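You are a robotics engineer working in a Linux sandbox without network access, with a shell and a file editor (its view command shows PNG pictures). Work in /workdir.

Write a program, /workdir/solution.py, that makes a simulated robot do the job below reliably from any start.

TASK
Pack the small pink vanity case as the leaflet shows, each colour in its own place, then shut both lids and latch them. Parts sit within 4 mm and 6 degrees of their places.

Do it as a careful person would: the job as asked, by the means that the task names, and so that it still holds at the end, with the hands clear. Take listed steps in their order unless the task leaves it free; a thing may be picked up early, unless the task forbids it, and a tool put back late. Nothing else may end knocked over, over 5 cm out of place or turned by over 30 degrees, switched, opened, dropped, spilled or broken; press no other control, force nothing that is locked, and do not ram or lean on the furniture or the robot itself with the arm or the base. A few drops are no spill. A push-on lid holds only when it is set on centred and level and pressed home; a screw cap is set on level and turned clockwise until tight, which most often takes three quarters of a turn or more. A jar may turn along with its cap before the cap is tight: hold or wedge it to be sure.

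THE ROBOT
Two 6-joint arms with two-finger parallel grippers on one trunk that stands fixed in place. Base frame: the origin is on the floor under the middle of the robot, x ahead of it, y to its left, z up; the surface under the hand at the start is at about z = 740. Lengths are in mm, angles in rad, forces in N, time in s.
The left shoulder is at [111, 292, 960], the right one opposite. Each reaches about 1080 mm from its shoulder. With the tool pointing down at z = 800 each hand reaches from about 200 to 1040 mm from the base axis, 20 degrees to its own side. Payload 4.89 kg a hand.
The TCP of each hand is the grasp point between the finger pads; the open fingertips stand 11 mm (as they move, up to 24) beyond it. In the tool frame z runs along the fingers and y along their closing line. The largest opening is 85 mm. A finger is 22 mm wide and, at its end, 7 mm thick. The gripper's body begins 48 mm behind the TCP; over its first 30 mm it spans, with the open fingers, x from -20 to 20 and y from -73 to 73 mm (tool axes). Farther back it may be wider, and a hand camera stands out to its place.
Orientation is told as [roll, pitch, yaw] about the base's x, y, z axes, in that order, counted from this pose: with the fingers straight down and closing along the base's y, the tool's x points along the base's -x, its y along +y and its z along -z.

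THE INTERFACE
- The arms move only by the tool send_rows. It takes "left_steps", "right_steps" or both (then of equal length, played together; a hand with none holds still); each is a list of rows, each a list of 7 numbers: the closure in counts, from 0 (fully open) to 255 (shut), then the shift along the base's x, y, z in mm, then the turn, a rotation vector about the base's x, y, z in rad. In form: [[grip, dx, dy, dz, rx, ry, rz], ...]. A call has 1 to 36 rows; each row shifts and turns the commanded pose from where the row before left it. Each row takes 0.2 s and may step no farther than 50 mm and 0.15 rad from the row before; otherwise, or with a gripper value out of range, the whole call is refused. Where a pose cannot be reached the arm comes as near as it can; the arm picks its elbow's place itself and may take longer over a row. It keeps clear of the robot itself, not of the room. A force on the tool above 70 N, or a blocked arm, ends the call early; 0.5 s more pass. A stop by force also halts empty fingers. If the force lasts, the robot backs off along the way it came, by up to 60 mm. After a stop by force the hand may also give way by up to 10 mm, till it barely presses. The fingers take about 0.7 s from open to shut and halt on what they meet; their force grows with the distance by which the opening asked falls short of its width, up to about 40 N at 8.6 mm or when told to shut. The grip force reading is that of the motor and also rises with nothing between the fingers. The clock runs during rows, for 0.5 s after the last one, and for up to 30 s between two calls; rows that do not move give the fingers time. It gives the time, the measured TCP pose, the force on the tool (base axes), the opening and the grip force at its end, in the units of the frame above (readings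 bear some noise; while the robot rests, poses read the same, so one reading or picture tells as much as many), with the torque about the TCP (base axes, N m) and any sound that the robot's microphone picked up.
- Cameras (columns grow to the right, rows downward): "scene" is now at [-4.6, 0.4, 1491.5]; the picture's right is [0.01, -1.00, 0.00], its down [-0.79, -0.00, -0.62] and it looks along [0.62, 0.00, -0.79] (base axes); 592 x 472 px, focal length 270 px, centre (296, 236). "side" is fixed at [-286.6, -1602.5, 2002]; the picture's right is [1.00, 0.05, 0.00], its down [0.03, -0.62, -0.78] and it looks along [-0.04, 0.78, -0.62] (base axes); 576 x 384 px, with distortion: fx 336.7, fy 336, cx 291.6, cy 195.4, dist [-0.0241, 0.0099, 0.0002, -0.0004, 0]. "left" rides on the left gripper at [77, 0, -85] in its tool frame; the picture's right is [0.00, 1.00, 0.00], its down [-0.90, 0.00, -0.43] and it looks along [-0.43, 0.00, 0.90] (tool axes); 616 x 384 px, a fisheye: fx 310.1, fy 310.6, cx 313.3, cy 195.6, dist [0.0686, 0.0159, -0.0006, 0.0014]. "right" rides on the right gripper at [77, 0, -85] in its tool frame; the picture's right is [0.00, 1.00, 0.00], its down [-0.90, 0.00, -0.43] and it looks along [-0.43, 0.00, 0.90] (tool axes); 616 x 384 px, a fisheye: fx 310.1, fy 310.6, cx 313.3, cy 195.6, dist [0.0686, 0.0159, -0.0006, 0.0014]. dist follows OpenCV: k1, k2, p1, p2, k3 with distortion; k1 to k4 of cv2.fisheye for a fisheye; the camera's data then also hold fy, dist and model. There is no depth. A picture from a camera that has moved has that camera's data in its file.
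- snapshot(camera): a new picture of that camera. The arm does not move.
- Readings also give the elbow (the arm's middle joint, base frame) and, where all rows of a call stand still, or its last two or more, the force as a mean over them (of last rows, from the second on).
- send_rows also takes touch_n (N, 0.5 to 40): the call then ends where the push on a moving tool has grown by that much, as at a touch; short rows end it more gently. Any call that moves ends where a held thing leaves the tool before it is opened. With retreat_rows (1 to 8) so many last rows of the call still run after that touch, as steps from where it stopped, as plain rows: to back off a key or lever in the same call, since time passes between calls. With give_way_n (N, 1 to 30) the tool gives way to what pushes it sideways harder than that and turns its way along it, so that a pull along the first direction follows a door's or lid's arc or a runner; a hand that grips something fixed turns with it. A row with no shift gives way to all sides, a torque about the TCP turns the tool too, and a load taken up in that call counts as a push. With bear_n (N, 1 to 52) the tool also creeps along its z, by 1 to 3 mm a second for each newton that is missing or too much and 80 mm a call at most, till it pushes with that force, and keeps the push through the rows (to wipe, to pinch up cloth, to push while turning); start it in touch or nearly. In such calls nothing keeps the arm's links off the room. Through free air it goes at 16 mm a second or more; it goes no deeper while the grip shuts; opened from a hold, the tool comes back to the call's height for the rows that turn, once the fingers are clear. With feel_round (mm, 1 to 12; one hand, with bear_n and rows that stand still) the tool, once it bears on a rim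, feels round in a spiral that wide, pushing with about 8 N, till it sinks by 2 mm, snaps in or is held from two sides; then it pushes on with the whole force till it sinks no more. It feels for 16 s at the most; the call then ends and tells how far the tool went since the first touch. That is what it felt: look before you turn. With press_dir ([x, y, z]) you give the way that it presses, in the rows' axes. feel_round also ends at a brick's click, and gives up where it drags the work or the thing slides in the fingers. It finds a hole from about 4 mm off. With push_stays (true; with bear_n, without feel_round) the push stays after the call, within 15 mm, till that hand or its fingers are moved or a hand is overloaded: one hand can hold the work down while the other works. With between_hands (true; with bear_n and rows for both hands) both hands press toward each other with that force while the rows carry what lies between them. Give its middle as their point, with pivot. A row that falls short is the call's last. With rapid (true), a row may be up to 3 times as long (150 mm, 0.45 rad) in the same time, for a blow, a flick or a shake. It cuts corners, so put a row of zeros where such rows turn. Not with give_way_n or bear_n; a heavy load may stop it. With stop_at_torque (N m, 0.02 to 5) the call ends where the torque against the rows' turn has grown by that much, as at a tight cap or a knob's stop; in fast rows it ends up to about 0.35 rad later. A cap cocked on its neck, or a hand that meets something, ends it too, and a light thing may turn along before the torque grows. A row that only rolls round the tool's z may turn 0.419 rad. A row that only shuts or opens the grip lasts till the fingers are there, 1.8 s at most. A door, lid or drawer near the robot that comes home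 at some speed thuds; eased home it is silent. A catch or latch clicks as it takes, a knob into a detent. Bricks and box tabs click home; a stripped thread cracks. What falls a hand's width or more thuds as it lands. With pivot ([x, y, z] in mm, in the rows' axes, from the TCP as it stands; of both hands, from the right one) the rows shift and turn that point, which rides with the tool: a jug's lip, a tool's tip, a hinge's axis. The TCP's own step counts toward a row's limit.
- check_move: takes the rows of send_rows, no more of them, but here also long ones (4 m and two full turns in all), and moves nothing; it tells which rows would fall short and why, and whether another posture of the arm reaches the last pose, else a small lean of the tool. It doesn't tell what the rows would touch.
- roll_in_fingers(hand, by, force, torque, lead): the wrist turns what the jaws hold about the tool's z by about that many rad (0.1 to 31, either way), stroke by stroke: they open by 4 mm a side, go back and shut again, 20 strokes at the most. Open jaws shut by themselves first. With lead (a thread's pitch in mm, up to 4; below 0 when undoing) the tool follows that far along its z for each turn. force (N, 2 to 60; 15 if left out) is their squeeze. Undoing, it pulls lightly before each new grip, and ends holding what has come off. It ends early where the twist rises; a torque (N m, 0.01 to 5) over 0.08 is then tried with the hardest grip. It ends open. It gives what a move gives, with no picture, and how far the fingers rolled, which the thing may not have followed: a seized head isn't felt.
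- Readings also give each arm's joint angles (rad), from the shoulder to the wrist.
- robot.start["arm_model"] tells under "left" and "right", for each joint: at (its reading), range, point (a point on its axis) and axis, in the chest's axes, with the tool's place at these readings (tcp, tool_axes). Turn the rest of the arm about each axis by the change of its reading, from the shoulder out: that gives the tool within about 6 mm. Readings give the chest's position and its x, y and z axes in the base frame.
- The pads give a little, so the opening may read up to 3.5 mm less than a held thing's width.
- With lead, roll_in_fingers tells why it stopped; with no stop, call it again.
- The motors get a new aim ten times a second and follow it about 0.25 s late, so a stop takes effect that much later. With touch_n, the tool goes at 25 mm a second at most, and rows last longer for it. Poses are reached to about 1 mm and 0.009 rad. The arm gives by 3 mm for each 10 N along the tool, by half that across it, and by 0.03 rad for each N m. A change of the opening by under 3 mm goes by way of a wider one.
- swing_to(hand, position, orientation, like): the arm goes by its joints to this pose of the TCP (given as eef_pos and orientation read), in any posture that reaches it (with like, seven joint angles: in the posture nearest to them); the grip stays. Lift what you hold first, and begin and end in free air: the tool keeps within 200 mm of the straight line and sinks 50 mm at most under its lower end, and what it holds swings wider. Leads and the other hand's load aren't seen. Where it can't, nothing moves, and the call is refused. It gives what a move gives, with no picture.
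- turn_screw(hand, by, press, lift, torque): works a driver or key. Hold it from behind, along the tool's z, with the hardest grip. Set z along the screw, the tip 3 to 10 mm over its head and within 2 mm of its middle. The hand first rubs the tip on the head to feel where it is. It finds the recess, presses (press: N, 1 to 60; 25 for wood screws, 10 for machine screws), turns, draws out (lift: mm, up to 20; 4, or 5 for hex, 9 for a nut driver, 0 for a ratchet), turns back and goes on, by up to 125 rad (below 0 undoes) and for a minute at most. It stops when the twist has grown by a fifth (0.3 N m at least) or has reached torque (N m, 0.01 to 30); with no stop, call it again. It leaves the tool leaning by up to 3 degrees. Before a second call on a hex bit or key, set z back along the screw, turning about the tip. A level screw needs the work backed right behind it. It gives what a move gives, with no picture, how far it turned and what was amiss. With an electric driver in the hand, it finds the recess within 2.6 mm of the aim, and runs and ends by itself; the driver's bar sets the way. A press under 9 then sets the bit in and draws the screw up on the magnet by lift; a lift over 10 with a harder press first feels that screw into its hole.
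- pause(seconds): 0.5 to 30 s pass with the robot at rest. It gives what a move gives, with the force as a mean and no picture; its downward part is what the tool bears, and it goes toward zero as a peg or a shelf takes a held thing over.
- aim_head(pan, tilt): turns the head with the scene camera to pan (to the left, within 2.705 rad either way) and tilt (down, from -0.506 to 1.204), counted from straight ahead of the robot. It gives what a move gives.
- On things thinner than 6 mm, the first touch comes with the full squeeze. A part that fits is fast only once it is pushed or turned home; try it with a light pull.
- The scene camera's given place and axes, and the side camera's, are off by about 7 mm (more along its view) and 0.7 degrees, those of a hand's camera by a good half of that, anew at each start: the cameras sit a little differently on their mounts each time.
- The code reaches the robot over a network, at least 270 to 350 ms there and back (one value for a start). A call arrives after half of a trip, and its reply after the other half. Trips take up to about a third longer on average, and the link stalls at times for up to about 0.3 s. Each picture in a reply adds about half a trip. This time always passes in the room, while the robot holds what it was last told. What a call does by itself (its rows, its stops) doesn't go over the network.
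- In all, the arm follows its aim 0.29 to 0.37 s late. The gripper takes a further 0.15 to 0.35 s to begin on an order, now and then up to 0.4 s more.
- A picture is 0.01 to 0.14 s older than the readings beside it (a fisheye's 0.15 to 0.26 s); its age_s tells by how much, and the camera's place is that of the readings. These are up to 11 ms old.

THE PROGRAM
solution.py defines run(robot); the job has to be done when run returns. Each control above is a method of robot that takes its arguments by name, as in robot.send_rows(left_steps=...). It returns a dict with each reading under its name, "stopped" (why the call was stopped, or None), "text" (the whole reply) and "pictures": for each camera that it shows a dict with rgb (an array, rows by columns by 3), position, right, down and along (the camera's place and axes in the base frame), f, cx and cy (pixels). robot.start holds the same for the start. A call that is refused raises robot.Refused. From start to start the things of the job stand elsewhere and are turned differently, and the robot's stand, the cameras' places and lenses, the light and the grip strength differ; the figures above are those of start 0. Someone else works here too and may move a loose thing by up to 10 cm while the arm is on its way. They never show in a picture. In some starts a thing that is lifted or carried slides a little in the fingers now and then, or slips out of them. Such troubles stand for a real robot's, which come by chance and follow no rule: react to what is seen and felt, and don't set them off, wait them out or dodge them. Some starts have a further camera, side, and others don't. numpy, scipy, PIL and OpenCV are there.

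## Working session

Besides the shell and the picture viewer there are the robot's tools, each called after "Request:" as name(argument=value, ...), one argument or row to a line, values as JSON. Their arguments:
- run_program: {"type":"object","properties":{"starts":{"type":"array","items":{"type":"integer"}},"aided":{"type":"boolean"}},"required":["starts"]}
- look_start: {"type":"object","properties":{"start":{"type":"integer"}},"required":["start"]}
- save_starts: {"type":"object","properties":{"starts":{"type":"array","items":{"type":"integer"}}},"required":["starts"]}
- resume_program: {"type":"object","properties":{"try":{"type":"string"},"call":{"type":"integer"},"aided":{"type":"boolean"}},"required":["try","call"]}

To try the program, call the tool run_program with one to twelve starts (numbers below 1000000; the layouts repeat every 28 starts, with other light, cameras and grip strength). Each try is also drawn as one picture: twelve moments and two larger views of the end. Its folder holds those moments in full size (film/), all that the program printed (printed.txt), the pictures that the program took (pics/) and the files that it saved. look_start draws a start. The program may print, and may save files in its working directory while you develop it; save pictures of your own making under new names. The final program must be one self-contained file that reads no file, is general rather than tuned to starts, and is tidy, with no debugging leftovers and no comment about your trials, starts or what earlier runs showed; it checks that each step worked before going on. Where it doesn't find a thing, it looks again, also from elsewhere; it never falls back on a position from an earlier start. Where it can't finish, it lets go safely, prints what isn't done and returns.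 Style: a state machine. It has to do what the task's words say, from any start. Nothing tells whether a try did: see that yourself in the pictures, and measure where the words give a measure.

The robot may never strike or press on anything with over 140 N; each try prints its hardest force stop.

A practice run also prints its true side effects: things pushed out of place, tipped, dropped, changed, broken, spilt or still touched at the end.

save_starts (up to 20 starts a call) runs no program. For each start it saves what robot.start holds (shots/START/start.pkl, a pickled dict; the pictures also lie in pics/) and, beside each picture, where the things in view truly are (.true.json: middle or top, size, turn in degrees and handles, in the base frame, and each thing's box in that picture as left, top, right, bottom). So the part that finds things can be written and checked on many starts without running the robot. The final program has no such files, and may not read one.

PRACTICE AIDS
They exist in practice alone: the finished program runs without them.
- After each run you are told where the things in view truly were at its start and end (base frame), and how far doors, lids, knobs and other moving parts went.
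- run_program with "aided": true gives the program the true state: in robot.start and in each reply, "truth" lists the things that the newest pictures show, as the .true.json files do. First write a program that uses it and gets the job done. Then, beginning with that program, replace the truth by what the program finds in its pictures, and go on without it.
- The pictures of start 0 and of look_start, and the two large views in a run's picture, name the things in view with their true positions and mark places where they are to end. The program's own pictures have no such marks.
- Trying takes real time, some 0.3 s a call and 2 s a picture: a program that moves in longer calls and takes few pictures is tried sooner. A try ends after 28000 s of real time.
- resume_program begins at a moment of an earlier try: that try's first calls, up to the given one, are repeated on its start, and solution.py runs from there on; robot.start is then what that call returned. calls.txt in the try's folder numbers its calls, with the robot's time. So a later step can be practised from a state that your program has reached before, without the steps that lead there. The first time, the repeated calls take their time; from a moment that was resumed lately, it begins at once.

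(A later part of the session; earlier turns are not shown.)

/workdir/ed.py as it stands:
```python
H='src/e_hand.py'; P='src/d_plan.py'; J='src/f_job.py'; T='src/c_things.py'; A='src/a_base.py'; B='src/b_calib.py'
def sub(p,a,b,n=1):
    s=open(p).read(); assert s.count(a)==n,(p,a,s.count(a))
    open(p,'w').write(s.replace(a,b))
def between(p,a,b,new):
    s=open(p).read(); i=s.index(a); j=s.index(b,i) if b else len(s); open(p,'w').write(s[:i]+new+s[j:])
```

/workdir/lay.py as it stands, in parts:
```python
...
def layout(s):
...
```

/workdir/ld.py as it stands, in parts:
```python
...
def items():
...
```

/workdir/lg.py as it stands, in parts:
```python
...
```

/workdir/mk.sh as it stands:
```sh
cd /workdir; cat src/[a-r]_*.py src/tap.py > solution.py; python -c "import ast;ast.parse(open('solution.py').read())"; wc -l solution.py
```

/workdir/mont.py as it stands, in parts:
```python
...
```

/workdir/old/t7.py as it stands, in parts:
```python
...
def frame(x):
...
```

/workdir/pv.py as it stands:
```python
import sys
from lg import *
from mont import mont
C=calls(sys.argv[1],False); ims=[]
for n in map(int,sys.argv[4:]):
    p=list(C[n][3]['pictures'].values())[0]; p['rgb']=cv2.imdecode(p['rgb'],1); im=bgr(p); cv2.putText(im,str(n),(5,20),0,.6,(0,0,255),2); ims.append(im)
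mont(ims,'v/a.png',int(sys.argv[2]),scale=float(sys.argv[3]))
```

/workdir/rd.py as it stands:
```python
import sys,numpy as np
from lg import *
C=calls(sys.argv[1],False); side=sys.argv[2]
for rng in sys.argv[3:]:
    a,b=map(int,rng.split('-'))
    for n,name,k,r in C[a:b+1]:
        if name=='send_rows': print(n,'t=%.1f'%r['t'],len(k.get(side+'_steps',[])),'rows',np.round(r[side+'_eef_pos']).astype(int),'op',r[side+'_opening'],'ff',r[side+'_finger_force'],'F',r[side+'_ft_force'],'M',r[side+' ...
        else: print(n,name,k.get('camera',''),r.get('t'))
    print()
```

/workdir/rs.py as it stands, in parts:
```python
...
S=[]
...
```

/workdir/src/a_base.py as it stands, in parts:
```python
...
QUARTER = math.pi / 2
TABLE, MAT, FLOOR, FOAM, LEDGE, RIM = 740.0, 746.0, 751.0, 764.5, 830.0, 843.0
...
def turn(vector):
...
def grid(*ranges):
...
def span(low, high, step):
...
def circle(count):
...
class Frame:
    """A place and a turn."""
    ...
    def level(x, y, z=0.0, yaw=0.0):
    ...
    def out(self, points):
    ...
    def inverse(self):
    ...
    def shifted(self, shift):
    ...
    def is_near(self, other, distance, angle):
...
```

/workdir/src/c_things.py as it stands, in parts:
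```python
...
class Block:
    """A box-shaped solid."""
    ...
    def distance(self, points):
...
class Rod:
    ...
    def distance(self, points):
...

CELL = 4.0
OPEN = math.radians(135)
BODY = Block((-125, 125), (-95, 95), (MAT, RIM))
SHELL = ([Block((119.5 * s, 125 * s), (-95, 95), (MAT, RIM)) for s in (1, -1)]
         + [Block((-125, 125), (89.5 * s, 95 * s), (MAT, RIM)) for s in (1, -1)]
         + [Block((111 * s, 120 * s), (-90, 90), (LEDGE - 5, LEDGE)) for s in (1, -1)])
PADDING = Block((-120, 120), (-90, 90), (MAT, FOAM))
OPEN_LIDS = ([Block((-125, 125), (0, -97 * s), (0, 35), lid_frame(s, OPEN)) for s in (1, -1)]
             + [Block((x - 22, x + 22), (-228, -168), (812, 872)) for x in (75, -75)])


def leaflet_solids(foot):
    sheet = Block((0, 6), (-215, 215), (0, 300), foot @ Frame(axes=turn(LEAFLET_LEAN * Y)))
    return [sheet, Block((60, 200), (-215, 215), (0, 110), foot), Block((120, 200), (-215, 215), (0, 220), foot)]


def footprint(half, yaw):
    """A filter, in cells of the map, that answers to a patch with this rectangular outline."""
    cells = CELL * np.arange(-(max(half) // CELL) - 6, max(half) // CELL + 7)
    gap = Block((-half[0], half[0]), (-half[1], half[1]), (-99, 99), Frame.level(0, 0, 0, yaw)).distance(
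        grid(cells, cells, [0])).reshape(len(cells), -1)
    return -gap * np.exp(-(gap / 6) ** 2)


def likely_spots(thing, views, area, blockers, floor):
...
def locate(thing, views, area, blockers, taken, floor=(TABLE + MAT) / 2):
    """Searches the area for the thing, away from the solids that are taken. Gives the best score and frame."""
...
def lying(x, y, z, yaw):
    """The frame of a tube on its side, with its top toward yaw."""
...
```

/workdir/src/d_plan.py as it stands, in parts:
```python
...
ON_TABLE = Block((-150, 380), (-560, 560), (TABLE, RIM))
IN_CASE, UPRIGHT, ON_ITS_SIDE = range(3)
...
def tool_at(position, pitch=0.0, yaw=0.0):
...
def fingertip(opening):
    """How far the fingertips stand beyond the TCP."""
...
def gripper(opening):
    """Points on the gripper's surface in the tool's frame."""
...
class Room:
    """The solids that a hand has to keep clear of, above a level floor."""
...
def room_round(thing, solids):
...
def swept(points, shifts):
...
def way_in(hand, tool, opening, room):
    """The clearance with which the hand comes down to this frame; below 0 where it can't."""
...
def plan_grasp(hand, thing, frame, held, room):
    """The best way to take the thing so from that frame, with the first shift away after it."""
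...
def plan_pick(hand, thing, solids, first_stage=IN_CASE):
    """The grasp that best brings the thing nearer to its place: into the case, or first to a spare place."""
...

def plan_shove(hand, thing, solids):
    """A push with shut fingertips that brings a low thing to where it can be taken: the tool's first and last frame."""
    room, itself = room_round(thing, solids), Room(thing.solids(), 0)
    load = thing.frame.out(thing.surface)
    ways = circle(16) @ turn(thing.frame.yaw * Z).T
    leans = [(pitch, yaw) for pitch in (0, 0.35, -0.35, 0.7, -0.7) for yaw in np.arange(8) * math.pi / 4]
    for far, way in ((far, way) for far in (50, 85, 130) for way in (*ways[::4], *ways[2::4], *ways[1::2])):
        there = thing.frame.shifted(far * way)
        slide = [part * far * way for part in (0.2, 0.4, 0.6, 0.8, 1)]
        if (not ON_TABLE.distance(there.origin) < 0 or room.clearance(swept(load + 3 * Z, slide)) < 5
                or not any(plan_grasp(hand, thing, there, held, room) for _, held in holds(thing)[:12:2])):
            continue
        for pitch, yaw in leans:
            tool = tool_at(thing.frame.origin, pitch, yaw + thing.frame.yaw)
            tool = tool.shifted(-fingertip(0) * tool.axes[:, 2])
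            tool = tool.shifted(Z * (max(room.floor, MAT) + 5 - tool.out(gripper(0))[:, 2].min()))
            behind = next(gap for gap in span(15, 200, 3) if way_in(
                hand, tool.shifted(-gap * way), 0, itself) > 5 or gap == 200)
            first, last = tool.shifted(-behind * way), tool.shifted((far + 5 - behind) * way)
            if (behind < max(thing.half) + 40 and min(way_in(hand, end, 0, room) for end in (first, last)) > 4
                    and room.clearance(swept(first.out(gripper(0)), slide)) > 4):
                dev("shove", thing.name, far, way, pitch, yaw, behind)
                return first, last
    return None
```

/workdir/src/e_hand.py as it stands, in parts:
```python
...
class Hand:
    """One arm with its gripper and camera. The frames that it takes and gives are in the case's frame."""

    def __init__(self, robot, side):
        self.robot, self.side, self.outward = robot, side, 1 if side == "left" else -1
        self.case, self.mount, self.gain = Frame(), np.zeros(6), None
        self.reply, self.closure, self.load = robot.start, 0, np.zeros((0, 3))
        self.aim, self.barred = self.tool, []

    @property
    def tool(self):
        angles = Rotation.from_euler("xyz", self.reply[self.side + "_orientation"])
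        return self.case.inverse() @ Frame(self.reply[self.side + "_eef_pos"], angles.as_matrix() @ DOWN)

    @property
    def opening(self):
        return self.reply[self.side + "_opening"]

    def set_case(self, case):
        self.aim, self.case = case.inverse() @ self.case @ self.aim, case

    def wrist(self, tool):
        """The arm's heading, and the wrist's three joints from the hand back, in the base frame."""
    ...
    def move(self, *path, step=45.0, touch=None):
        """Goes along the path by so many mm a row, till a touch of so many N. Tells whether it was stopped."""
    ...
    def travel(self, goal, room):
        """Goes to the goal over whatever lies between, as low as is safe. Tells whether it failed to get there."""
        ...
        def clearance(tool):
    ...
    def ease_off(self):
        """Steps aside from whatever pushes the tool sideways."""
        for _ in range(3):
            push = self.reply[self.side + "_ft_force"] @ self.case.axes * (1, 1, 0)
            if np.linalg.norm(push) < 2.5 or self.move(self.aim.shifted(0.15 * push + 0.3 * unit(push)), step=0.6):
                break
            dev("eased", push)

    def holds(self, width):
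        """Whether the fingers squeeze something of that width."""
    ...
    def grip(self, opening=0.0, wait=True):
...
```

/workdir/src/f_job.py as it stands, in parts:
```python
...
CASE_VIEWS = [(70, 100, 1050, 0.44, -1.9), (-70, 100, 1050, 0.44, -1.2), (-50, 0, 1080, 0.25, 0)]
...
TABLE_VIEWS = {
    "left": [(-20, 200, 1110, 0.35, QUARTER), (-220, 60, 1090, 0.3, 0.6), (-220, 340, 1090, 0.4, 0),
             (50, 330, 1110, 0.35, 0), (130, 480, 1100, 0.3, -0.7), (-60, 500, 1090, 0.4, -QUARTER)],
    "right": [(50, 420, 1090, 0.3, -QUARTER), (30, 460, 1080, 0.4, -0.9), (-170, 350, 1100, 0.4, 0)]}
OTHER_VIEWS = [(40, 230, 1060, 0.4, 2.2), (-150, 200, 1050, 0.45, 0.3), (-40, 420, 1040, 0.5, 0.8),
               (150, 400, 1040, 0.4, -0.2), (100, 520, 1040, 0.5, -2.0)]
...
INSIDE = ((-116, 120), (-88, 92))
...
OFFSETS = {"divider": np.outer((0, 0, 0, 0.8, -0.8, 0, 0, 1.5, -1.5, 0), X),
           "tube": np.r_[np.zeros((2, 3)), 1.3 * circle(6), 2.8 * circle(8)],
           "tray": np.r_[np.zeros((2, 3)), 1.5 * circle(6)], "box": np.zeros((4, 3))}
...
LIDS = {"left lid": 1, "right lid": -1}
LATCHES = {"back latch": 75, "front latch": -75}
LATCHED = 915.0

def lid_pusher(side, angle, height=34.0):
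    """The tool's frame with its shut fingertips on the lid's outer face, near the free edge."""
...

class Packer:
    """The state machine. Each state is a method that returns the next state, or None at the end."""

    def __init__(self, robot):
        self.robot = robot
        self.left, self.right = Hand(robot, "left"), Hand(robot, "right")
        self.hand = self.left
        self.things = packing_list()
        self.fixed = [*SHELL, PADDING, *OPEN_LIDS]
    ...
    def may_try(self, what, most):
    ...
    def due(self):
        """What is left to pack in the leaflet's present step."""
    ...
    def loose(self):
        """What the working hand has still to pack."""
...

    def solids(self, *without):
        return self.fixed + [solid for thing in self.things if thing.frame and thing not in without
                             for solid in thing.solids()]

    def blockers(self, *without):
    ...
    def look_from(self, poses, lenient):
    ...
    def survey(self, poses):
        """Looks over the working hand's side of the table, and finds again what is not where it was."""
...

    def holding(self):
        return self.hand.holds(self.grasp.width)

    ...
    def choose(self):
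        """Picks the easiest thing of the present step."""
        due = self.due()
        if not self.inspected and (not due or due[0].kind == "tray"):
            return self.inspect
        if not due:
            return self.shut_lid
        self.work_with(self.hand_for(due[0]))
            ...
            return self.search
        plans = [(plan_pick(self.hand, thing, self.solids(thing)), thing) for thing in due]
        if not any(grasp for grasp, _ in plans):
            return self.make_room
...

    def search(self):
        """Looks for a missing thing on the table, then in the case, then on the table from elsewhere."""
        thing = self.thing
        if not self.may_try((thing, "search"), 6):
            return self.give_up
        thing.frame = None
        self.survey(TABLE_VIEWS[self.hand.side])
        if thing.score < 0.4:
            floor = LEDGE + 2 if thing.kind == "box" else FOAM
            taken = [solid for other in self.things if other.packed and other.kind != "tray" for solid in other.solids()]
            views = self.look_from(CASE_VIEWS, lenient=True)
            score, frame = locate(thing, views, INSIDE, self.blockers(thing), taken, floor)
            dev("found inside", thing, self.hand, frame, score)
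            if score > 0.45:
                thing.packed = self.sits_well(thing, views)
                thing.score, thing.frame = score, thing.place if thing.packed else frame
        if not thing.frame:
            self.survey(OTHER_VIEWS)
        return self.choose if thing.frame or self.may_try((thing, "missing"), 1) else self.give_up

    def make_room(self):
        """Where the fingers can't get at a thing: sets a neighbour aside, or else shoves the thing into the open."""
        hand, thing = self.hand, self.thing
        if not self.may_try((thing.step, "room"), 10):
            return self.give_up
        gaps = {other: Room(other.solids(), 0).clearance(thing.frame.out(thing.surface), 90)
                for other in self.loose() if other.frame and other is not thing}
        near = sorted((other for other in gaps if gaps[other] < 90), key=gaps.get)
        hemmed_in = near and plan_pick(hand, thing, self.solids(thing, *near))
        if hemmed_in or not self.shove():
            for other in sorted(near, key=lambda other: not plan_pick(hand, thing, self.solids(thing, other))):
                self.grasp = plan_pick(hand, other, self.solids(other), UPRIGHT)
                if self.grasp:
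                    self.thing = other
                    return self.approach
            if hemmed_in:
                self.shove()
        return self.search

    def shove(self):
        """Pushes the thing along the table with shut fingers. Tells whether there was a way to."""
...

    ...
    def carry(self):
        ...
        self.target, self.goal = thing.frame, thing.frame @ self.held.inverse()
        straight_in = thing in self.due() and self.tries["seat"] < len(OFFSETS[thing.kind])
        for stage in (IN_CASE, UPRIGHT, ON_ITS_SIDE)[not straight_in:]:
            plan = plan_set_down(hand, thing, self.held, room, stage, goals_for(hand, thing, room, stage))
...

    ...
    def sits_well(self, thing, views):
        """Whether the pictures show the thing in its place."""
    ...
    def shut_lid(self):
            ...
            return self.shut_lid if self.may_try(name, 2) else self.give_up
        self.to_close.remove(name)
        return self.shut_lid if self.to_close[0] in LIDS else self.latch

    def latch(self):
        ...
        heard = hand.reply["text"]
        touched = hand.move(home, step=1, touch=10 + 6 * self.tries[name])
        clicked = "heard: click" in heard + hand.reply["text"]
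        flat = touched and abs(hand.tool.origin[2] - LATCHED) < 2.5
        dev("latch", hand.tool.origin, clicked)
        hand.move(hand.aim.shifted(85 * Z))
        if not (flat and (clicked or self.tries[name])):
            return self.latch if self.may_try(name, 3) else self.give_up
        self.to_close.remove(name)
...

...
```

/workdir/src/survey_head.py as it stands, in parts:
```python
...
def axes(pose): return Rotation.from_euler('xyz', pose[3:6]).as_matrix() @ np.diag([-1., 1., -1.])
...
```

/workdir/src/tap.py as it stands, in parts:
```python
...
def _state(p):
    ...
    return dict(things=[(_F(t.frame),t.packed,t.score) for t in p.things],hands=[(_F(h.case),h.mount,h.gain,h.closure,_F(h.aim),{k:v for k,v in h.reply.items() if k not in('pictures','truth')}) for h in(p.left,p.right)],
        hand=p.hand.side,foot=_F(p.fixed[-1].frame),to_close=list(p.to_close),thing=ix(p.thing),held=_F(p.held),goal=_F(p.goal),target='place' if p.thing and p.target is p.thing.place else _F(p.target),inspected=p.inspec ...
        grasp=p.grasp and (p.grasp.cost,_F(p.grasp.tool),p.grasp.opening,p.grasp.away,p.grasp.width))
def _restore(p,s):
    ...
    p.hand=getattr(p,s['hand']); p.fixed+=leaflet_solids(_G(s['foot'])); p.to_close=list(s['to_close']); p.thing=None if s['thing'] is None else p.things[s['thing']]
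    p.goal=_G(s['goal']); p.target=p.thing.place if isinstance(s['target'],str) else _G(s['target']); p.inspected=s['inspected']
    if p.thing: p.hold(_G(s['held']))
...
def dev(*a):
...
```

View /workdir/v/a.png

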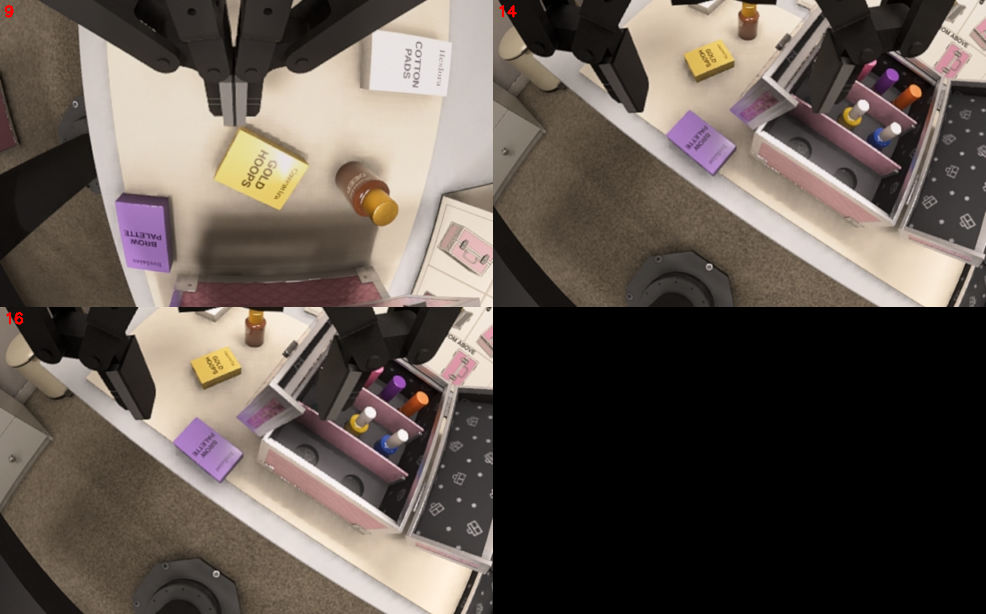

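```bash
cd /workdir && grep -n "OPEN_LIDS\|lid_frame" src/*.py *.py | grep -v solution.py | cut -c1-120; cat src/b_calib.py; cat ld.py
```

```text
src/c_things.py:274:def lid_frame(side, angle):
src/c_things.py:286:OPEN_LIDS = ([Block((-125, 125), (0, -97 * s), (0, 35), lid_frame(s, OPEN)) for s in (1, -1)]
src/f_job.py:28:    lid = lid_frame(side, angle)
src/f_job.py:42:        self.fixed = [*SHELL, PADDING, *OPEN_LIDS]
src/f_job.py:112:        views, blockers = self.look_from(poses, lenient=False), [BODY, *OPEN_LIDS]
lay.py:19:    return H,P,[*SHELL,PADDING,*OPEN_LIDS]+leaflet_solids(leaf),C,leaf
t4.py:2:B=[BODY]+OPEN_LIDS
t5.py:2:B=[BODY]+OPEN_LIDS; ims=[]

def find_case(view):
    """The case's rough frame from the head camera: a bright rim round a dark inside, between dark lids."""
    xs, ys = span(-100, 100, 20), span(-70, 70, 20)
    dark = np.r_[grid(xs[3:], ys, [RIM]), grid(xs, (-130, 130), [RIM + 33])]
    bright = np.r_[grid((-122, 122), ys, [RIM]), grid(xs, (-95, 95), [RIM])]
    front = grid([-125], ys[1:-1], (785, 800, 815))
    shade = np.clip(cv2.GaussianBlur(view.grey, (0, 0), 0.7) / np.percentile(view.grey, 85), 0, 0.8)
    pink = np.clip((view.rgb[..., 0] - view.rgb[..., 1]) / (view.grey + 20), 0, 0.25)

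    def score(spots):
        lit, unlit, face = (view.sample(image, spread(points, spots)).mean(1)
                            for image, points in ((shade, bright), (shade, dark), (pink, front)))
        return np.nan_to_num(lit - 1.5 * unlit + 2 * face, nan=-9)

    spots = grid(span(300, 800, 8), span(-350, 300, 8), [0])
    spots = spots[score(spots).argmax()] + grid(span(-15, 15, 3), span(-15, 15, 3), span(-0.3, 0.3, 0.03))
    scores = score(spots)
    x, y, yaw = spots[scores.argmax()]
    dev("case", x, y, yaw, scores.max())
    return Frame.level(x, y, 0, yaw) if scores.max() > 0.3 else None


def find_leaflet(view, case):
    """The middle of the foot of the leaflet behind the case, from its heading and its rows of drawings."""
    def face(across, up):
        return grid([0], across, up) @ turn(LEAFLET_LEAN * Y).T + TABLE * Z

    columns = np.add.outer((-150, -50, 50, 150), (-12, 0, 12)).ravel()
    ink = np.r_[face(columns, (125, 145, 210, 230)), face(span(-150, 180, 15), [286])]
    paper = np.r_[face((-200, -100, 0, 100, 200), (115, 135, 155, 205, 225, 245)), face(columns, [100])]
    shade = np.clip(view.grey / (cv2.dilate(view.grey, np.ones((15, 15))) + 1), 0.6, 1)

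    def score(spots):
        light, dark = (view.sample(shade, case.out(spread(points, spots))).mean(1) for points in (paper, ink))
        return np.nan_to_num(light - dark)

    spots = grid(span(130, 400, 12), span(-250, 250, 12), span(-0.3, 0.3, 0.1))
    spots = spots[score(spots).argmax()] + grid(span(-15, 15, 3), span(-12, 12, 3), span(-0.1, 0.1, 0.02))
    scores = score(spots)
    x, y, yaw = spots[scores.argmax()]
    dev("leaflet", x, y, yaw, scores.max())
    return Frame.level(x, y, TABLE, yaw) if scores.max() > 0.12 else None


def foam_marks():
    """Points on the rims of the foam's holes and along its slots, their normals, and which are slots."""
    ring = circle(24)
    slots = grid(SLOTS, span(-70, 70, 5), [FOAM])
    points = np.concatenate([(x, y, FOAM) + r * ring for x, y, r in HOLES] + [slots])
    normals = np.concatenate([ring] * len(HOLES) + [np.tile(X, (len(slots), 1))])
    return points, normals, np.arange(len(points)) >= len(points) - len(slots)


def peaks(response, offsets):
    """For each row, the offset of its highest inner value, and that value (0 at the row's ends)."""
    response = np.nan_to_num(response, nan=-1e3)
    rows, best = np.arange(len(response)), response.argmax(1)
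    inner = np.clip(best, 1, len(offsets) - 2)
    a, b, c = (response[rows, inner + k] for k in (-1, 0, 1))
    part = np.clip(0.5 * (a - c) / (a - 2 * b + c - 1e-9), -1, 1)
    return offsets[inner] + part * (offsets[1] - offsets[0]), np.where((best == inner) & (a + c > -500), b, 0)


def foam_offset(view, case):
    """The shift and turn that lay the foam's marks onto this one picture."""
    points, normals, slot = foam_marks()
    grey = cv2.GaussianBlur(np.log(view.grey + 8), (0, 0), 0.8)

    def best(spots):
        outer, inner = (view.sample(grey, case.out(spread(points + normals * d, spots)))
                        for d in (2.2, -1.5 * ~slot[:, None]))
        return spots[np.nan_to_num(np.clip(outer - inner, -0.15, 0.2)).sum(1).argmax()]

    spot = best(grid(span(-45, 45, 2.5), span(-45, 45, 2.5), [0]))
    for reach in (0.1, 0.025):
        spot = best(spot + grid(span(-3, 3, 1), span(-3, 3, 1), np.linspace(-reach, reach, 9)))
    return case @ Frame.level(spot[0], spot[1], 0, spot[2])


def foam_edges(view, case, reach):
    """Where the picture shows the foam's marks: their numbers, pixels and normals in the picture."""
    points, normals, slot = foam_marks()
    offsets = span(-reach, reach, 0.25)
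    grey = cv2.GaussianBlur(np.log(view.grey + 8), (0, 0), 0.6)

    def profile(shift):
        return view.sample(grey, case.out(points[:, None] + normals[:, None] * (offsets + shift)[:, None]))

    step, groove = profile(0.7) - profile(-0.7), (profile(2.4) + profile(-2.4)) / 2 - profile(0)
    found, strength = peaks(np.where(slot[:, None], groove, step), offsets)
    points = points + normals * found[:, None]
    uv = view.project(case.out(points))
    along = unit(view.project(case.out(points + np.cross(normals, Z))) - uv)
    seen = np.flatnonzero(strength > 0.04)
    return seen, uv[seen], along[seen, ::-1] * (1, -1)


def calibrate(views, case):
    """Fits the case's frame and the camera's mount to one hand's pictures of the foam."""
    points = foam_marks()[0]
    x = expected = np.r_[case.origin, case.yaw, np.zeros(6)]
    doubt = np.array([50, 50, 0.05, 1, 1.5, 1.5, 1.5, 2e-3, 2e-3, 7e-4])

    def misses(x):
        marks = Frame.level(*x[:4]).out(points)
        return [((view.correct(x[4:]).project(marks[seen]) - uv) * normal).sum(1)
                for view, (seen, uv, normal) in zip(views, edges)]

    for reach in (3.5, 2.5, 1.75):
        case = Frame.level(*x[:4])
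        edges = [foam_edges(view.correct(x[4:]), case if reach < 3 else foam_offset(view, case), reach)
                 for view in views]
        x, sd = solve(lambda x: np.concatenate(misses(x)), x, expected, doubt, 0.3, 2)
    agreeing = [int((abs(miss) < 0.8).sum()) for miss in misses(x)]
    dev("calib", x[:3], x[3] * 1000, x[4:] * [1, 1, 1, 1e3, 1e3, 1e3], agreeing, sd[3] * 1e3)
    return (Frame.level(x[0], x[1], 0, x[3]), x[4:]) if min(agreeing) > 120 else None

import glob,numpy as np,time,pickle,sys
from lg import *
from mont import mont
np.set_printoptions(precision=2,suppress=True,linewidth=200)
VERB=[True]
def dev(*a):
    if VERB[0]: print(*[('%.2f'%x if isinstance(x,float) else x) for x in a])
for f in sorted(glob.glob('/workdir/src/[a-s]_*.py')): exec(compile(open(f).read(),f,'exec'))
def data(s):
    S,T,st=survey(f'runs/014_start{s}'); cal=pickle.load(open('/workdir/cal.pkl','rb'))[s]; V={};G={}
    for k,p in S.items():
        if k=='scene': continue
        o,yaw,m=cal['right' if k.startswith(('tray','calR','leaf')) else 'left']
        h='R' if k.startswith(('tray','calR','leaf')) else 'L'
        if h not in G: G[h]=foam_gain([View(S[f'cal{h}{i}']).correct(m) for i in range(4)],Frame.level(*o,yaw))
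        V[k]=ColourView(p,m,Frame.level(*o,yaw),G[h],[b.moved(Frame.level(*o,yaw).inverse()@View(p).given@CAMERA.inverse()) for b in finger_solids(85)],False)
    true=np.round(o/50-[.66,.1,0])*50+[33,5,0]
    for t in T: t['c']=np.array(t['centre'])-true
    return V,T,S,true
def section(v,o,ex,ey,ur,vr,s=6,step=10,gam=1):
    us=np.arange(ur[0],ur[1],np.sign(ur[1]-ur[0])/s);vs=np.arange(vr[0],vr[1],np.sign(vr[1]-vr[0])/s)
    im=np.nan_to_num(v.sample(v.rgb,o+us[None,:,None]*ex+vs[:,None,None]*ey)); im=(255*(im/255)**gam).astype(np.uint8)[:,:,::-1].copy();ov=im.copy()
    for u in range(int(min(ur)//step*step),int(max(ur))+1,step):
        k=int((u-ur[0])*s*np.sign(ur[1]-ur[0]));cv2.line(ov,(k,0),(k,9999),(255,100,0));cv2.putText(im,str(u),(k-8,12),0,.35,(0,0,255))
    for u in range(int(min(vr)//step*step),int(max(vr))+1,step):
        k=int((u-vr[0])*s*np.sign(vr[1]-vr[0]));cv2.line(ov,(0,k),(9999,k),(255,100,0));cv2.putText(im,str(u),(0,k+4),0,.35,(0,0,255))
    return cv2.addWeighted(im,.7,ov,.3,0)

def draw(v,things,frames=None,scale=1):
    im=cv2.resize(v.rgb[:,:,::-1].astype(np.uint8),None,fx=scale,fy=scale,interpolation=cv2.INTER_CUBIC)
    for i,t in enumerate(things):
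        f=frames[i] if frames else t.frame
        if f is None: continue
        for u in v.project(f.out(t.outline(v,f)[0])):
            if abs(u).max()<2000: cv2.circle(im,tuple(int(round(c)) for c in (u+.5)*scale-.5),0 if scale<2 else 1,(255,0,0),-1)
    return im[::-1,::-1]
def items():
    P=packing_list(); return P[12:15]+P[2:9]+[P[10],P[9],P[15]]
TN={'green box':'wispy','lemon box':'hoop','lilac box':'brow','white box':'cotton'}
def errs(t,f,T):
    key=TN.get(t.name) or [w for w in('lip','nail','tint','tray','divider') if w in t.name][0]
    tr=min((x for x in T if key in x['name']),key=lambda x:np.linalg.norm(x['c']-f.origin))
    tilt=np.degrees(np.arccos(np.clip(f.axes[2,2],-1,1)))
    dy=0 if t.kind=='tube' else wrap(np.degrees(f.yaw)-tr['yaw']-(0 if key in('divider','tray') else 90),180)
    return np.r_[f.origin-tr['c'],tilt-tr['tilt'],dy]
```

```bash
cd /workdir && cat > tmp.py <<'E'
from ed import *
between(T,'def lid_frame(side, angle):','def leaflet_solids','''CELL = 4.0
OPEN, RAISED = math.radians(135), math.radians(72)
BODY = Block((-125, 125), (-95, 95), (MAT, RIM))
SHELL = ([Block((119.5 * s, 125 * s), (-95, 95), (MAT, RIM)) for s in (1, -1)]
         + [Block((-125, 125), (89.5 * s, 95 * s), (MAT, RIM)) for s in (1, -1)]
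         + [Block((111 * s, 120 * s), (-90, 90), (LEDGE - 5, LEDGE)) for s in (1, -1)])
PADDING = Block((-120, 120), (-90, 90), (MAT, FOAM))
LATCHES = {"back latch": 75, "front latch": -75}


def lid_frame(side, angle):
    """The hinge of the left (1) or right (-1) lid."""
    return Frame((0, 97 * side, RIM), turn(-side * angle * X))


def lid_solids(side, angle):
    """That lid; the right one with its open latches."""
    hinge = lid_frame(side, angle)
    latches = [Block((x - 22, x + 22), (-228, -168), (812, 872), hinge @ lid_frame(side, OPEN).inverse())
               for x in LATCHES.values() if side < 0]
    return [Block((-125, 125), (0, -97 * side), (0, 35), hinge)] + latches


''')
between(P,'def plan_shove',None,'''def pushers(hand, thing, way, solids):
    """The tool's frames that have its shut fingertips just behind the thing, ready to push it that way."""
    origin, room = thing.frame.origin, room_round(thing, solids + thing.solids())
    load = thing.frame.out(thing.surface) - origin
    rear = (load[abs(load @ np.cross(Z, way)) < 14] @ way).min()
    found = []
    for pitch, yaw in grid((0, 0.35, -0.35, 0.7, -0.7), np.arange(8) * math.pi / 4):
        tool = tool_at(origin, pitch, yaw + math.atan2(way[1], way[0]))
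        tool = tool.shifted(-fingertip(0) * tool.axes[:, 2])
        tool = tool.shifted(Z * (max(room.floor, MAT) + 5 - tool.out(gripper(0))[:, 2].min()))
        points = tool.out(gripper(0)) - origin
        tool = tool.shifted((rear - 8 - (points[points[:, 2] < load[:, 2].max() + 5] @ way).max()) * way)
        if way_in(hand, tool, 0, room) > 4:
            found.append(tool)
    return found


def plan_shove(hand, thing, solids):
    """A push that brings a low thing to where it can be taken: the tool's first and last frame."""
    room, load = room_round(thing, solids), thing.frame.out(thing.surface)
    ways = circle(16) @ turn(math.atan2(thing.frame.axes[1, 1], thing.frame.axes[0, 1]) * Z).T
    ways = np.r_[ways[::4], ways[2::4], ways[1::2]]
    pushers_for = functools.cache(lambda i: pushers(hand, thing, ways[i], solids))
    for far in (50, 85, 130, 180):
        for i, way in enumerate(ways):
            there, slide = thing.frame.shifted(far * way), np.outer(span(10, far + 8, 15), way)
            if ON_TABLE.distance(there.origin) > 0 or room.clearance(swept(load + 3 * Z, slide[:-1])) < 4:
                continue
            pushes = ((first, first.shifted(slide[-1])) for first in pushers_for(i))
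            push = next(((first, last) for first, last in pushes if way_in(hand, last, 0, room) > 4
                         and room.clearance(swept(first.out(gripper(0)), slide)) > 4), None)
            if push and any(plan_grasp(hand, thing, there, held, room) for _, held in holds(thing)[:14:2]):
                dev("shove", thing.name, far, way, push[0].axes[:, 2])
                return push
    return None
''')
sub(J,'LATCHES = {"back latch": 75, "front latch": -75}\n','')
sub(J,'self.fixed = [*SHELL, PADDING, *OPEN_LIDS]','self.fixed, self.lid_angles = [*SHELL, PADDING], {1: OPEN, -1: OPEN}')
sub(J,'''    def solids(self, *without):
        return self.fixed + [solid for thing in self.things if thing.frame and thing not in without
                             for solid in thing.solids()]
''','''    def lids(self):
        return [solid for side, angle in self.lid_angles.items() for solid in lid_solids(side, angle)]

    def solids(self, *without):
        things = [thing for thing in self.things if thing.frame and thing not in without]
        return self.fixed + self.lids() + [solid for thing in things for solid in thing.solids()]
''')
sub(J,'[BODY, *OPEN_LIDS]','[BODY, *self.lids()]')
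sub('lay.py','*OPEN_LIDS]','*lid_solids(1,OPEN),*lid_solids(-1,OPEN)]')
E
python tmp.py && cat > t10.py <<'E'
from lay import *
s=int(sys.argv[1]); name=sys.argv[2]
H,P,F,C,leaf=layout(s); h=H['left']; print(C,leaf.origin)
t=next(t for t in P if t.name.startswith(name))
F0=[*SHELL,PADDING]+leaflet_solids(leaf)+lid_solids(-1,OPEN)
for y in map(float,sys.argv[3].split(',')):
    row=''; t0=time.time()
    for x in (-110,-40,30,100):
        for yaw in (0,0.7,1.57,2.4) if t.kind=='box' else (0,0.8,1.57,3.4,4.2,5):
            t.frame=Frame.level(x,y,MAT+10,yaw) if t.kind=='box' else lying(x,y,MAT+t.half[0],yaw)
            if BODY.distance(t.frame.out(t.surface)).min()<1: row+='.'; continue
            c='X'
            for ang,k in((OPEN,'gs'),(RAISED,'GS')):
                sol=F0+lid_solids(1,ang)
                if plan_pick(h,t,sol): c=k[0]; break
                if plan_shove(h,t,sol): c=k[1]; break
            row+=c
        row+=' '
    print(y,row,'%.0fs'%(time.time()-t0),flush=True)
E
export OMP_NUM_THREADS=1 OPENBLAS_NUM_THREADS=1; (timeout 550 python t10.py 0 lilac 205,180,155,130 > o1.txt 2>&1 & timeout 550 python t10.py 0 brown 190,150,120 > o2.txt 2>&1; wait); cat o1.txt o2.txt
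```

```text
[533. -45.   0.] [218.91 -29.71 740.  ]
205.0 gsgg ssgg ssgg sggg  19s
180.0 ssgs SGgG ssgs Gsgs  35s
155.0 GSGG SSGG SSGG SGGG  49s
130.0 S... X... S... X...  16s
[533. -45.   0.] [218.91 -29.71 740.  ]
190.0 gggggg Sggsgg Sggsgg sggggg  20s
150.0 gsggGG SGgSGG SGgSGG GggGGG  51s
120.0 X..X.. X..S.. X..S.. X..X..  30s
```

```bash
cd /workdir && cat > tmp.py <<'E'
from ed import *
sub(J,'''class Packer:
''','''def lid_opener(side, angle):
    """The tool's frame with its shut fingertips on the lid's inner face, near the free edge."""
    return tool_at(lid_frame(side, angle).out((0, -84 * side, 30)) + (0, -11 * side, fingertip(0)), 0, -side * QUARTER)


class Packer:
''')
sub(J,'''    def solids(self, *without):
''','''    def lid_raised(self):
        return self.lid_angles[self.hand.outward] == RAISED

    def under_lid(self, thing):
        return thing.frame and abs(thing.frame.origin[0]) < 150 and 95 < thing.frame.origin[1] * self.hand.outward < 225

    def solids(self, *without):
''')
sub(J,'''        due = self.due()
        if not self.inspected and (not due or due[0].kind == "tray"):
''','''        due = self.due()
        if self.lid_raised() and not self.under_lid(self.thing):
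            return self.swing_lid
        if not self.inspected and (not due or due[0].kind == "tray"):
''')
sub(J,'''        plans = [(plan_pick(self.hand, thing, self.solids(thing)), thing) for thing in due]
''','''        plans = [(self.plan_pick(thing), thing) for thing in due]
''')
sub(J,'''    def holding(self):
''','''    def plan_pick(self, thing, *without):
        return plan_pick(self.hand, thing, self.solids(thing, *without), UPRIGHT if self.lid_raised() else IN_CASE)

    def holding(self):
''')
between(J,'    def search(self):','    def shove(self):','''    def search(self):
        """Looks for a missing thing on the table, in the case, on the table from elsewhere, and under the lid."""
        thing = self.thing
        if not self.may_try((thing, "search"), 12):
            return self.give_up
        thing.frame = None
        self.survey(TABLE_VIEWS[self.hand.side])
        if thing.score < 0.4 and not self.lid_raised():
            floor = LEDGE + 2 if thing.kind == "box" else FOAM
            taken = [solid for other in self.things if other.packed and other.kind != "tray" for solid in other.solids()]
            views = self.look_from(CASE_VIEWS, lenient=True)
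            score, frame = locate(thing, views, INSIDE, self.blockers(thing), taken, floor)
            dev("found inside", thing, self.hand, frame, score)
            if score > 0.45:
                thing.packed = self.sits_well(thing, views)
                thing.score, thing.frame = score, thing.place if thing.packed else frame
        if not thing.frame:
            self.survey(OTHER_VIEWS)
        if thing.frame or self.lid_raised():
            return self.choose
        if not self.may_try((thing, "missing"), 3):
            return self.give_up
        return self.swing_lid if self.tries[thing, "missing"] == 2 else self.choose

    def make_room(self):
        """Where the fingers can't get at a thing: sets a neighbour aside, shoves the thing, or raises the lid."""
        hand, thing = self.hand, self.thing
        if not self.may_try((thing.step, "room"), 12):
            return self.give_up
        gaps = {other: Room(other.solids(), 0).clearance(thing.frame.out(thing.surface), 90)
                for other in self.loose() if other.frame and other is not thing}
        near = sorted((other for other in gaps if gaps[other] < 90), key=gaps.get)
        hemmed_in = near and self.plan_pick(thing, *near)
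        if not hemmed_in and self.shove():
            return self.search
        if not hemmed_in and self.under_lid(thing) and not self.lid_raised():
            return self.swing_lid
        for other in sorted(near, key=lambda other: not self.plan_pick(thing, other)):
            self.grasp = plan_pick(hand, other, self.solids(other), UPRIGHT)
            if self.grasp:
                self.thing = other
                return self.approach
        if hemmed_in:
            self.shove()
        return self.search

    def swing_lid(self):
        """Stands the working hand's lid up, to get at what is under it, or lays it wide open again."""
        hand, side, opening = self.hand, self.hand.outward, self.lid_raised()
        if opening:
            path = [lid_opener(side, angle) for angle in span(RAISED - 0.25, OPEN - 0.02, 0.1)]
        else:
            path = [lid_pusher(side, OPEN, 46)] + [lid_pusher(side, angle) for angle in span(OPEN - 0.15, RAISED, 0.1)]
        clear = np.array([0, 0, 55] if opening else [0, 45 * side, 10])
        hand.grip(wait=False)
        if not self.travel(path[0].shifted(clear)):
            hand.move(*path, step=5, touch=10)
        dev("swung", hand.tool.origin - path[-1].origin, hand.reply[hand.side + "_ft_force"])
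        swung = hand.tool.is_near(path[-1], 10, 0.2)
        hand.move(hand.aim.shifted(clear), step=15)
        if not swung:
            return self.swing_lid if self.may_try("swing", 2) else self.give_up
        self.lid_angles[side] = OPEN if opening else RAISED
        return self.choose if opening else self.search

''')
sub(J,'''        straight_in = thing in self.due() and self.tries["seat"] < len(OFFSETS[thing.kind])
''','''        straight_in = thing in self.due() and not self.lid_raised() and self.tries["seat"] < len(OFFSETS[thing.kind])
''')
sub(J,'''        self.to_close.remove(name)
        return self.shut_lid if''','''        self.to_close.remove(name)
        self.lid_angles[side] = 0
        return self.shut_lid if''')
sub(J,'''        touched = hand.move(home, step=1, touch=10 + 6 * self.tries[name])
        clicked = "heard: click" in heard + hand.reply["text"]
        flat = touched and abs(hand.tool.origin[2] - LATCHED) < 2.5
        dev("latch", hand.tool.origin, clicked)
        hand.move(hand.aim.shifted(85 * Z))
        if not (flat and (clicked or self.tries[name])):
''','''        pressed = hand.move(home, step=1, touch=10 + 6 * self.tries[name]) or hand.force[2] > 6
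        clicked = "heard: click" in heard + hand.reply["text"]
        flat = abs(hand.tool.origin[2] - LATCHED) < 3.5
        dev("latch", hand.tool.origin, clicked)
        hand.move(hand.aim.shifted(85 * Z))
        if not (flat and (clicked or pressed and self.tries[name])):
''')
sub(H,'''    def set_case(self, case):
''','''    @property
    def force(self):
        return self.reply[self.side + "_ft_force"] @ self.case.axes

    def set_case(self, case):
''')
sub(H,'''self.reply[self.side + "_ft_force"] @ self.case.axes * (1, 1, 0)''','self.force * (1, 1, 0)')
sub('src/tap.py',"inspected=p.inspected,","inspected=p.inspected,lids=dict(p.lid_angles),")
sub('src/tap.py',"p.inspected=s['inspected']","p.inspected=s['inspected']; p.lid_angles=s.get('lids',p.lid_angles)")
E
python tmp.py; sh mk.sh; grep -n "==\|found\|plan" runs/018_start45/dev.txt | sed -n '/424 935/,/449 990/p' | cut -c1-140; grep -n "latch \[" runs/01[789]*/dev.txt | grep 912 ; python rd.py runs/019_start50 right 560-561
```

```text
1671 solution.py
381:[424 935] == choose green box
382:[424 935] plan lemon box NONE
383:[424 935] plan lilac box 0 3.33 3.64 7.73 62 [24.7 24.7 14. ]
384:[424 935] == approach lilac box
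387:[428 947] == lift lilac box
389:[431 953] == search lilac box
390:[443 977] found lilac box at [ 40.2 153.7 756.8] ERR [ 1.2 -1.3  0.8] tilt 2.8/0 dyaw 0.5 0.34
391:[449 990] found inside lilac box NONE 0.00
runs/017_start44/dev.txt:359:[381 854] latch [ 75.3  13.  912.9] True
runs/018_start47/dev.txt:475:[479 1037] latch [-74.9  13.7 912.8] True
runs/019_start50/dev.txt:566:[561 1226] latch [ 74.4  12.8 912.8] True
runs/019_start53/dev.txt:391:[365 837] latch [-75.6  13.1 912.9] True
runs/019_start54/dev.txt:493:[481 1062] latch [-74.3  13.7 912.8] True
runs/019_start58/dev.txt:445:[422 912] latch [ 74.2  13.6 914.8] True
560 t=1222.1 23 rows [658  67 920] op 0.0 ff 29.4 F [-1.2, -6.3, -0.3] M [-0.15, -0.03, 0.02]  []
561 t=1226.1 15 rows [658  68 913] op 0.0 ff 28.9 F [-2.1, -5.5, 7.2] M [-0.08, 0.04, 0.02]  ['heard: click']
```

```bash
cd /workdir && python rs.py runs/018_start45 449
```

```text
state 449 choose
```

Request:
resume_program(
  try="018_start45",
  call=449,
  aided=true,
)

```text
start 45: the program ran to its end; ended at 1208 s after 104 calls; force stops 0; side effects: none; picture: runs/021_start45/film.png
truly, at the start (base frame, mm): case divider middle [546.0, -367.0, 776.0], turned -90.0 degrees; case divider middle [584.0, -367.0, 776.0], turned -90.0 degrees; matte lip colour middle [482.0, 474.0, 776.0], turned -99.0 degrees; matte lip colour middle [387.0, 347.0, 782.0], turned 134.0 degrees; matte lip colour middle [309.0, 447.0, 751.0], turned 174.0 degrees; matte lip colour middle [646.0, 224.0, 751.0], turned -90.0 degrees; nail lacquer middle [246.0, 217.0, 776.0], turned 44.0 degrees; nail lacquer middle [421.0, 470.0, 776.0], turned 157.0 degrees; nail lacquer middle [399.0, 287.0, 782.0], turned 103.0 degrees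; skin tint middle [633.0, 313.0, 776.0], turned -170.0 degrees; skin tint middle [290.0, 97.0, 782.0], turned 2.0 degrees; small lift-out tray middle [395.0, -404.0, 766.0], turned -98.0 degrees; wispy lash box middle [595.0, 431.0, 754.0], turned 38.0 degrees; cotton pad box middle [513.0, 322.0, 756.0], turned 103.0 degrees; brow palette middle [457.0, 197.0, 756.0], turned -173.0 degrees; hoop earring box middle [365.0, 174.0, 756.0], turned 75.0 degrees
truly, at the end (base frame, mm): case divider middle [473.0, -44.0, 781.0], turned 90.0 degrees; case divider middle [393.0, -45.0, 781.0], turned 90.0 degrees; matte lip colour middle [514.0, 19.0, 787.0], turned -38.0 degrees; matte lip colour middle [515.0, -24.0, 787.0], turned 120.0 degrees; matte lip colour middle [515.0, -65.0, 787.0], turned 159.0 degrees; nail lacquer middle [433.0, 11.0, 787.0], turned -1.0 degrees; nail lacquer middle [433.0, -45.0, 787.0], turned 128.0 degrees; nail lacquer middle [432.0, -101.0, 787.0], turned 13.0 degrees; skin tint middle [353.0, -5.0, 787.0], turned -170.0 degrees; small lift-out tray middle [432.0, -44.0, 849.0], turned 90.0 degrees; wispy lash box middle [491.0, -3.0, 842.0], turned 90.0 degrees; cotton pad box middle [375.0, -86.0, 842.0], turned 90.0 degrees; brow palette middle [441.0, 296.0, 756.0], turned -90.0 degrees; hoop earring box middle [490.0, -87.0, 842.0], turned 89.0 degrees; vanity case front latch middle [358.0, -231.0, 841.0], turned to 120.0 degrees (shut 0.0, open 120.0); vanity case handle lid middle [433.0, -191.0, 853.0], turned to 135.0 degrees (shut 0.0, open 135.0)
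truly, parts that move: vanity case front latch turns from 0 (shut) to 120 (open) degrees: 120 at the start, 120 to 120 on the way, 120 at the end; vanity case handle lid turns from 0 (shut) to 135 (open) degrees: 135 at the start, 135 to 135 on the way, 135 at the end
Not done: lilac box, left lid, right lid, back latch, front latch
```

```bash
cd /workdir && grep -v others runs/021_start45/dev.txt | cut -c1-170
```

```text
[0 982] == choose lilac box
[0 982] plan lemon box NONE
[0 982] plan lilac box NONE
[0 982] == make_room lemon box
[0 982] plan lemon box NONE
[0 982] shove lemon box 50 [-0.96  0.27  0.  ] [-0.17 -0.62 -0.76]
[5 1000] == search lemon box
[17 1020] found lemon box at [-115.5  223.7  756. ] ERR [ 0.5 -0.3 -0. ] tilt 0.6/0 dyaw -0.0 0.63
[17 1020] == choose lemon box
[17 1020] plan lemon box 0 6.27 13.44 9.43 72 [-11.8   0.5  53.7]
[17 1020] plan lilac box NONE
[17 1020] == approach lemon box
[20 1026] hover lemon box at [-113.7  223.5  753.1] ERR [ 2.3 -0.5 -2.9] tilt 0.8/0 dyaw 0.2 0.79 [ 1.78 -0.21 -2.88]
[21 1032] == lift lemon box
[22 1035] grip 51.00 [0.46 1.82 1.22]
[23 1038] == carry lemon box
[25 1043] == measure lemon box
[27 1043] fits [0.7 0.7 0.7] 2.17
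[27 1043] nominal lemon box at [ 58.7 -39.  876. ] ERR [-0.3 -0.  -0. ] tilt 0.3/0 dyaw 1.1
[27 1043] held lemon box at [ 59.4 -39.  875.6] ERR [ 0.4 -0.  -0.4] tilt 0.3/0 dyaw 1.1 [-0.62  0.    0.54] 0.03 51.00
[27 1043] == enter lemon box
[28 1047] == seat lemon box
[31 1053] STOP stopped in row 13 (left hand): the force on the tool changed by as much as was asked; the commanded pose now l
[31 1053] seat [0. 0. 0.] [ 0.12  0.53 -0.77]
[31 1053] == release lemon box
[35 1060] == check lemon box
[37 1062] sits lemon box at [ 56.2 -41.6 842.3] ERR [-0.8  0.4  0.3] tilt 0.0/0 dyaw 0.5 0.65 [-1.5   0.95 -0.  ] 1
[37 1062] == choose lemon box
[37 1062] plan lilac box NONE
[37 1062] == make_room lilac box
[37 1062] == swing_lid lilac box
[37 1062] cpu 2.9
[40 1080] swung [-0.98  0.06 -0.43] [-0.6, 0.6, -0.1]
[41 1082] == search lilac box
[53 1106] found lilac box at [ 38.9 154.8 755.5] ERR [ 0.9 -0.2 -0.5] tilt 0.4/0 dyaw -0.2 0.65
[53 1106] == choose lilac box
[53 1106] plan lilac box 1 5.86 0.64 2.92 72 [ 0. 35. 14.]
[53 1106] == approach lilac box
[56 1111] hover lilac box at [ 38.5 153.6 754.3] ERR [ 0.5 -1.4 -1.7] tilt 0.6/0 dyaw -0.3 0.63 [-0.44 -1.12 -1.19]
[57 1117] == lift lilac box
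[58 1120] grip 52.00 [-0.37 -0.41  0.53]
[59 1122] == carry lilac box
[61 1128] == measure lilac box
[63 1128] fits [0.15 0.15 0.47] 627.38
[63 1128] nominal lilac box at [ 10.3 340.3 874.1] ERR [ 1.3 -0.7 -0.9] tilt 0.3/1 dyaw -0.2
[63 1128] held lilac box at [  9.6 339.6 865.2] ERR [ 0.6 -1.4 -9.8] tilt 35.6/1 dyaw -0.3 [4.6 0.  7.7] 627.38 52.00
[63 1128] == carry lilac box
[65 1135] == measure lilac box
[67 1135] fits [0.1  0.06 0.14] -624.40
[67 1135] nominal lilac box at [ 38.  154.  894.9] ERR [ 2.  -5.  -8.1] tilt 0.5/36 dyaw 0.8
[67 1135] held lilac box at [ 38.1 153.1 895. ] ERR [ 2.1 -5.9 -8. ] tilt 0.5/36 dyaw 0.8 [-0.48  0.    0.71] 0.00 52.00
[67 1135] == enter lilac box
[68 1140] == seat lilac box
[70 1143] STOP stopped in row 3 (left hand): the force on the tool changed by as much as was asked; the commanded pose now li
[70 1143] seat [0. 0. 0.] [-0.4 -0.1 23.2]
[71 1145] == carry lilac box
[73 1147] == measure lilac box
[75 1147] fits [0.06 0.08 0.1 ] 494.13
[75 1147] nominal lilac box at [ 39.5 154.1 896.4] ERR [  1.5  -5.9 -10.6] tilt 0.5/57 dyaw 1.5
[75 1147] held lilac box at [ 39.7 150.6 918.9] ERR [ 1.7 -9.4 11.9] tilt 0.5/57 dyaw 1.5 [-21.3   0.   -8.1] -0.01 52.00
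[75 1147] == carry lilac box
[77 1151] == measure lilac box
[79 1151] fits [0.08 0.3  0.36] -627.92
[79 1151] nominal lilac box at [ 39.2 155.  918.8] ERR [ 2.2 -9.  12.8] tilt 0.5/57 dyaw 1.5
[79 1151] held lilac box at [ 37.8 167.7 919.2] ERR [ 0.8  3.7 13.2] tilt 36.1/57 dyaw 1.2 [  6.   -0.  -11.3] -627.92 52.00
[79 1151] == carry lilac box
[81 1156] == measure lilac box
[83 1156] fits [0.03 0.06 0.16] -373.73
[83 1156] nominal lilac box at [ 39.3 156.6 886.7] ERR [ 1.3 -4.4 12.7] tilt 0.5/21 dyaw 0.4
[83 1156] held lilac box at [ 38.8 160.7 873.4] ERR [ 0.8 -0.3 -0.6] tilt 21.9/21 dyaw 0.5 [ 9.3  0.  10.4] -373.73 52.00
[83 1156] == carry lilac box
[85 1162] == measure lilac box
[87 1162] fits [0.15 0.15 0.1 ] 92.12
[87 1162] nominal lilac box at [  9.9 339.5 874.9] ERR [ 0.9 -0.5 -1.1] tilt 0.2/3 dyaw -0.1
[87 1162] held lilac box at [ 10.2 339.5 874.8] ERR [ 1.2 -0.5 -1.2] tilt 0.2/3 dyaw -0.1 [-0.33  0.    0.15] 0.20 52.00
[87 1162] == enter lilac box
[88 1167] == seat lilac box
[90 1172] STOP stopped in row 13 (left hand): the force on the tool changed by as much as was asked; the commanded pose now l
[90 1172] seat [0. 0. 0.] [-0.31  0.11  0.71]
[90 1172] == release lilac box
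[93 1178] == choose lilac box
[93 1178] == swing_lid lilac box
[95 1186] STOP stopped in row 12 (left hand): the force on the tool changed by as much as was asked; the commanded pose now l
[95 1186] swung [  0.5 -99.4  59.6] [0.3, -1.0, 1.4]
[96 1188] == swing_lid lilac box
[98 1193] STOP stopped in row 12 (left hand): the force on the tool changed by as much as was asked; the commanded pose now l
[98 1193] swung [  0.3 -99.8  58.9] [-0.5, -0.2, 0.7]
[99 1196] == swing_lid lilac box
[101 1201] STOP stopped in row 12 (left hand): the force on the tool changed by as much as was asked; the commanded pose now l
[101 1201] swung [  -0.6 -100.4   58.3] [0.3, -1.2, 1.3]
[102 1203] == give_up lilac box
[103 1205] == clear_away lilac box
```

```bash
cd /workdir && python pv.py runs/021_start45 2 1.0 43 45 53 63
```

```text
(no output)
```

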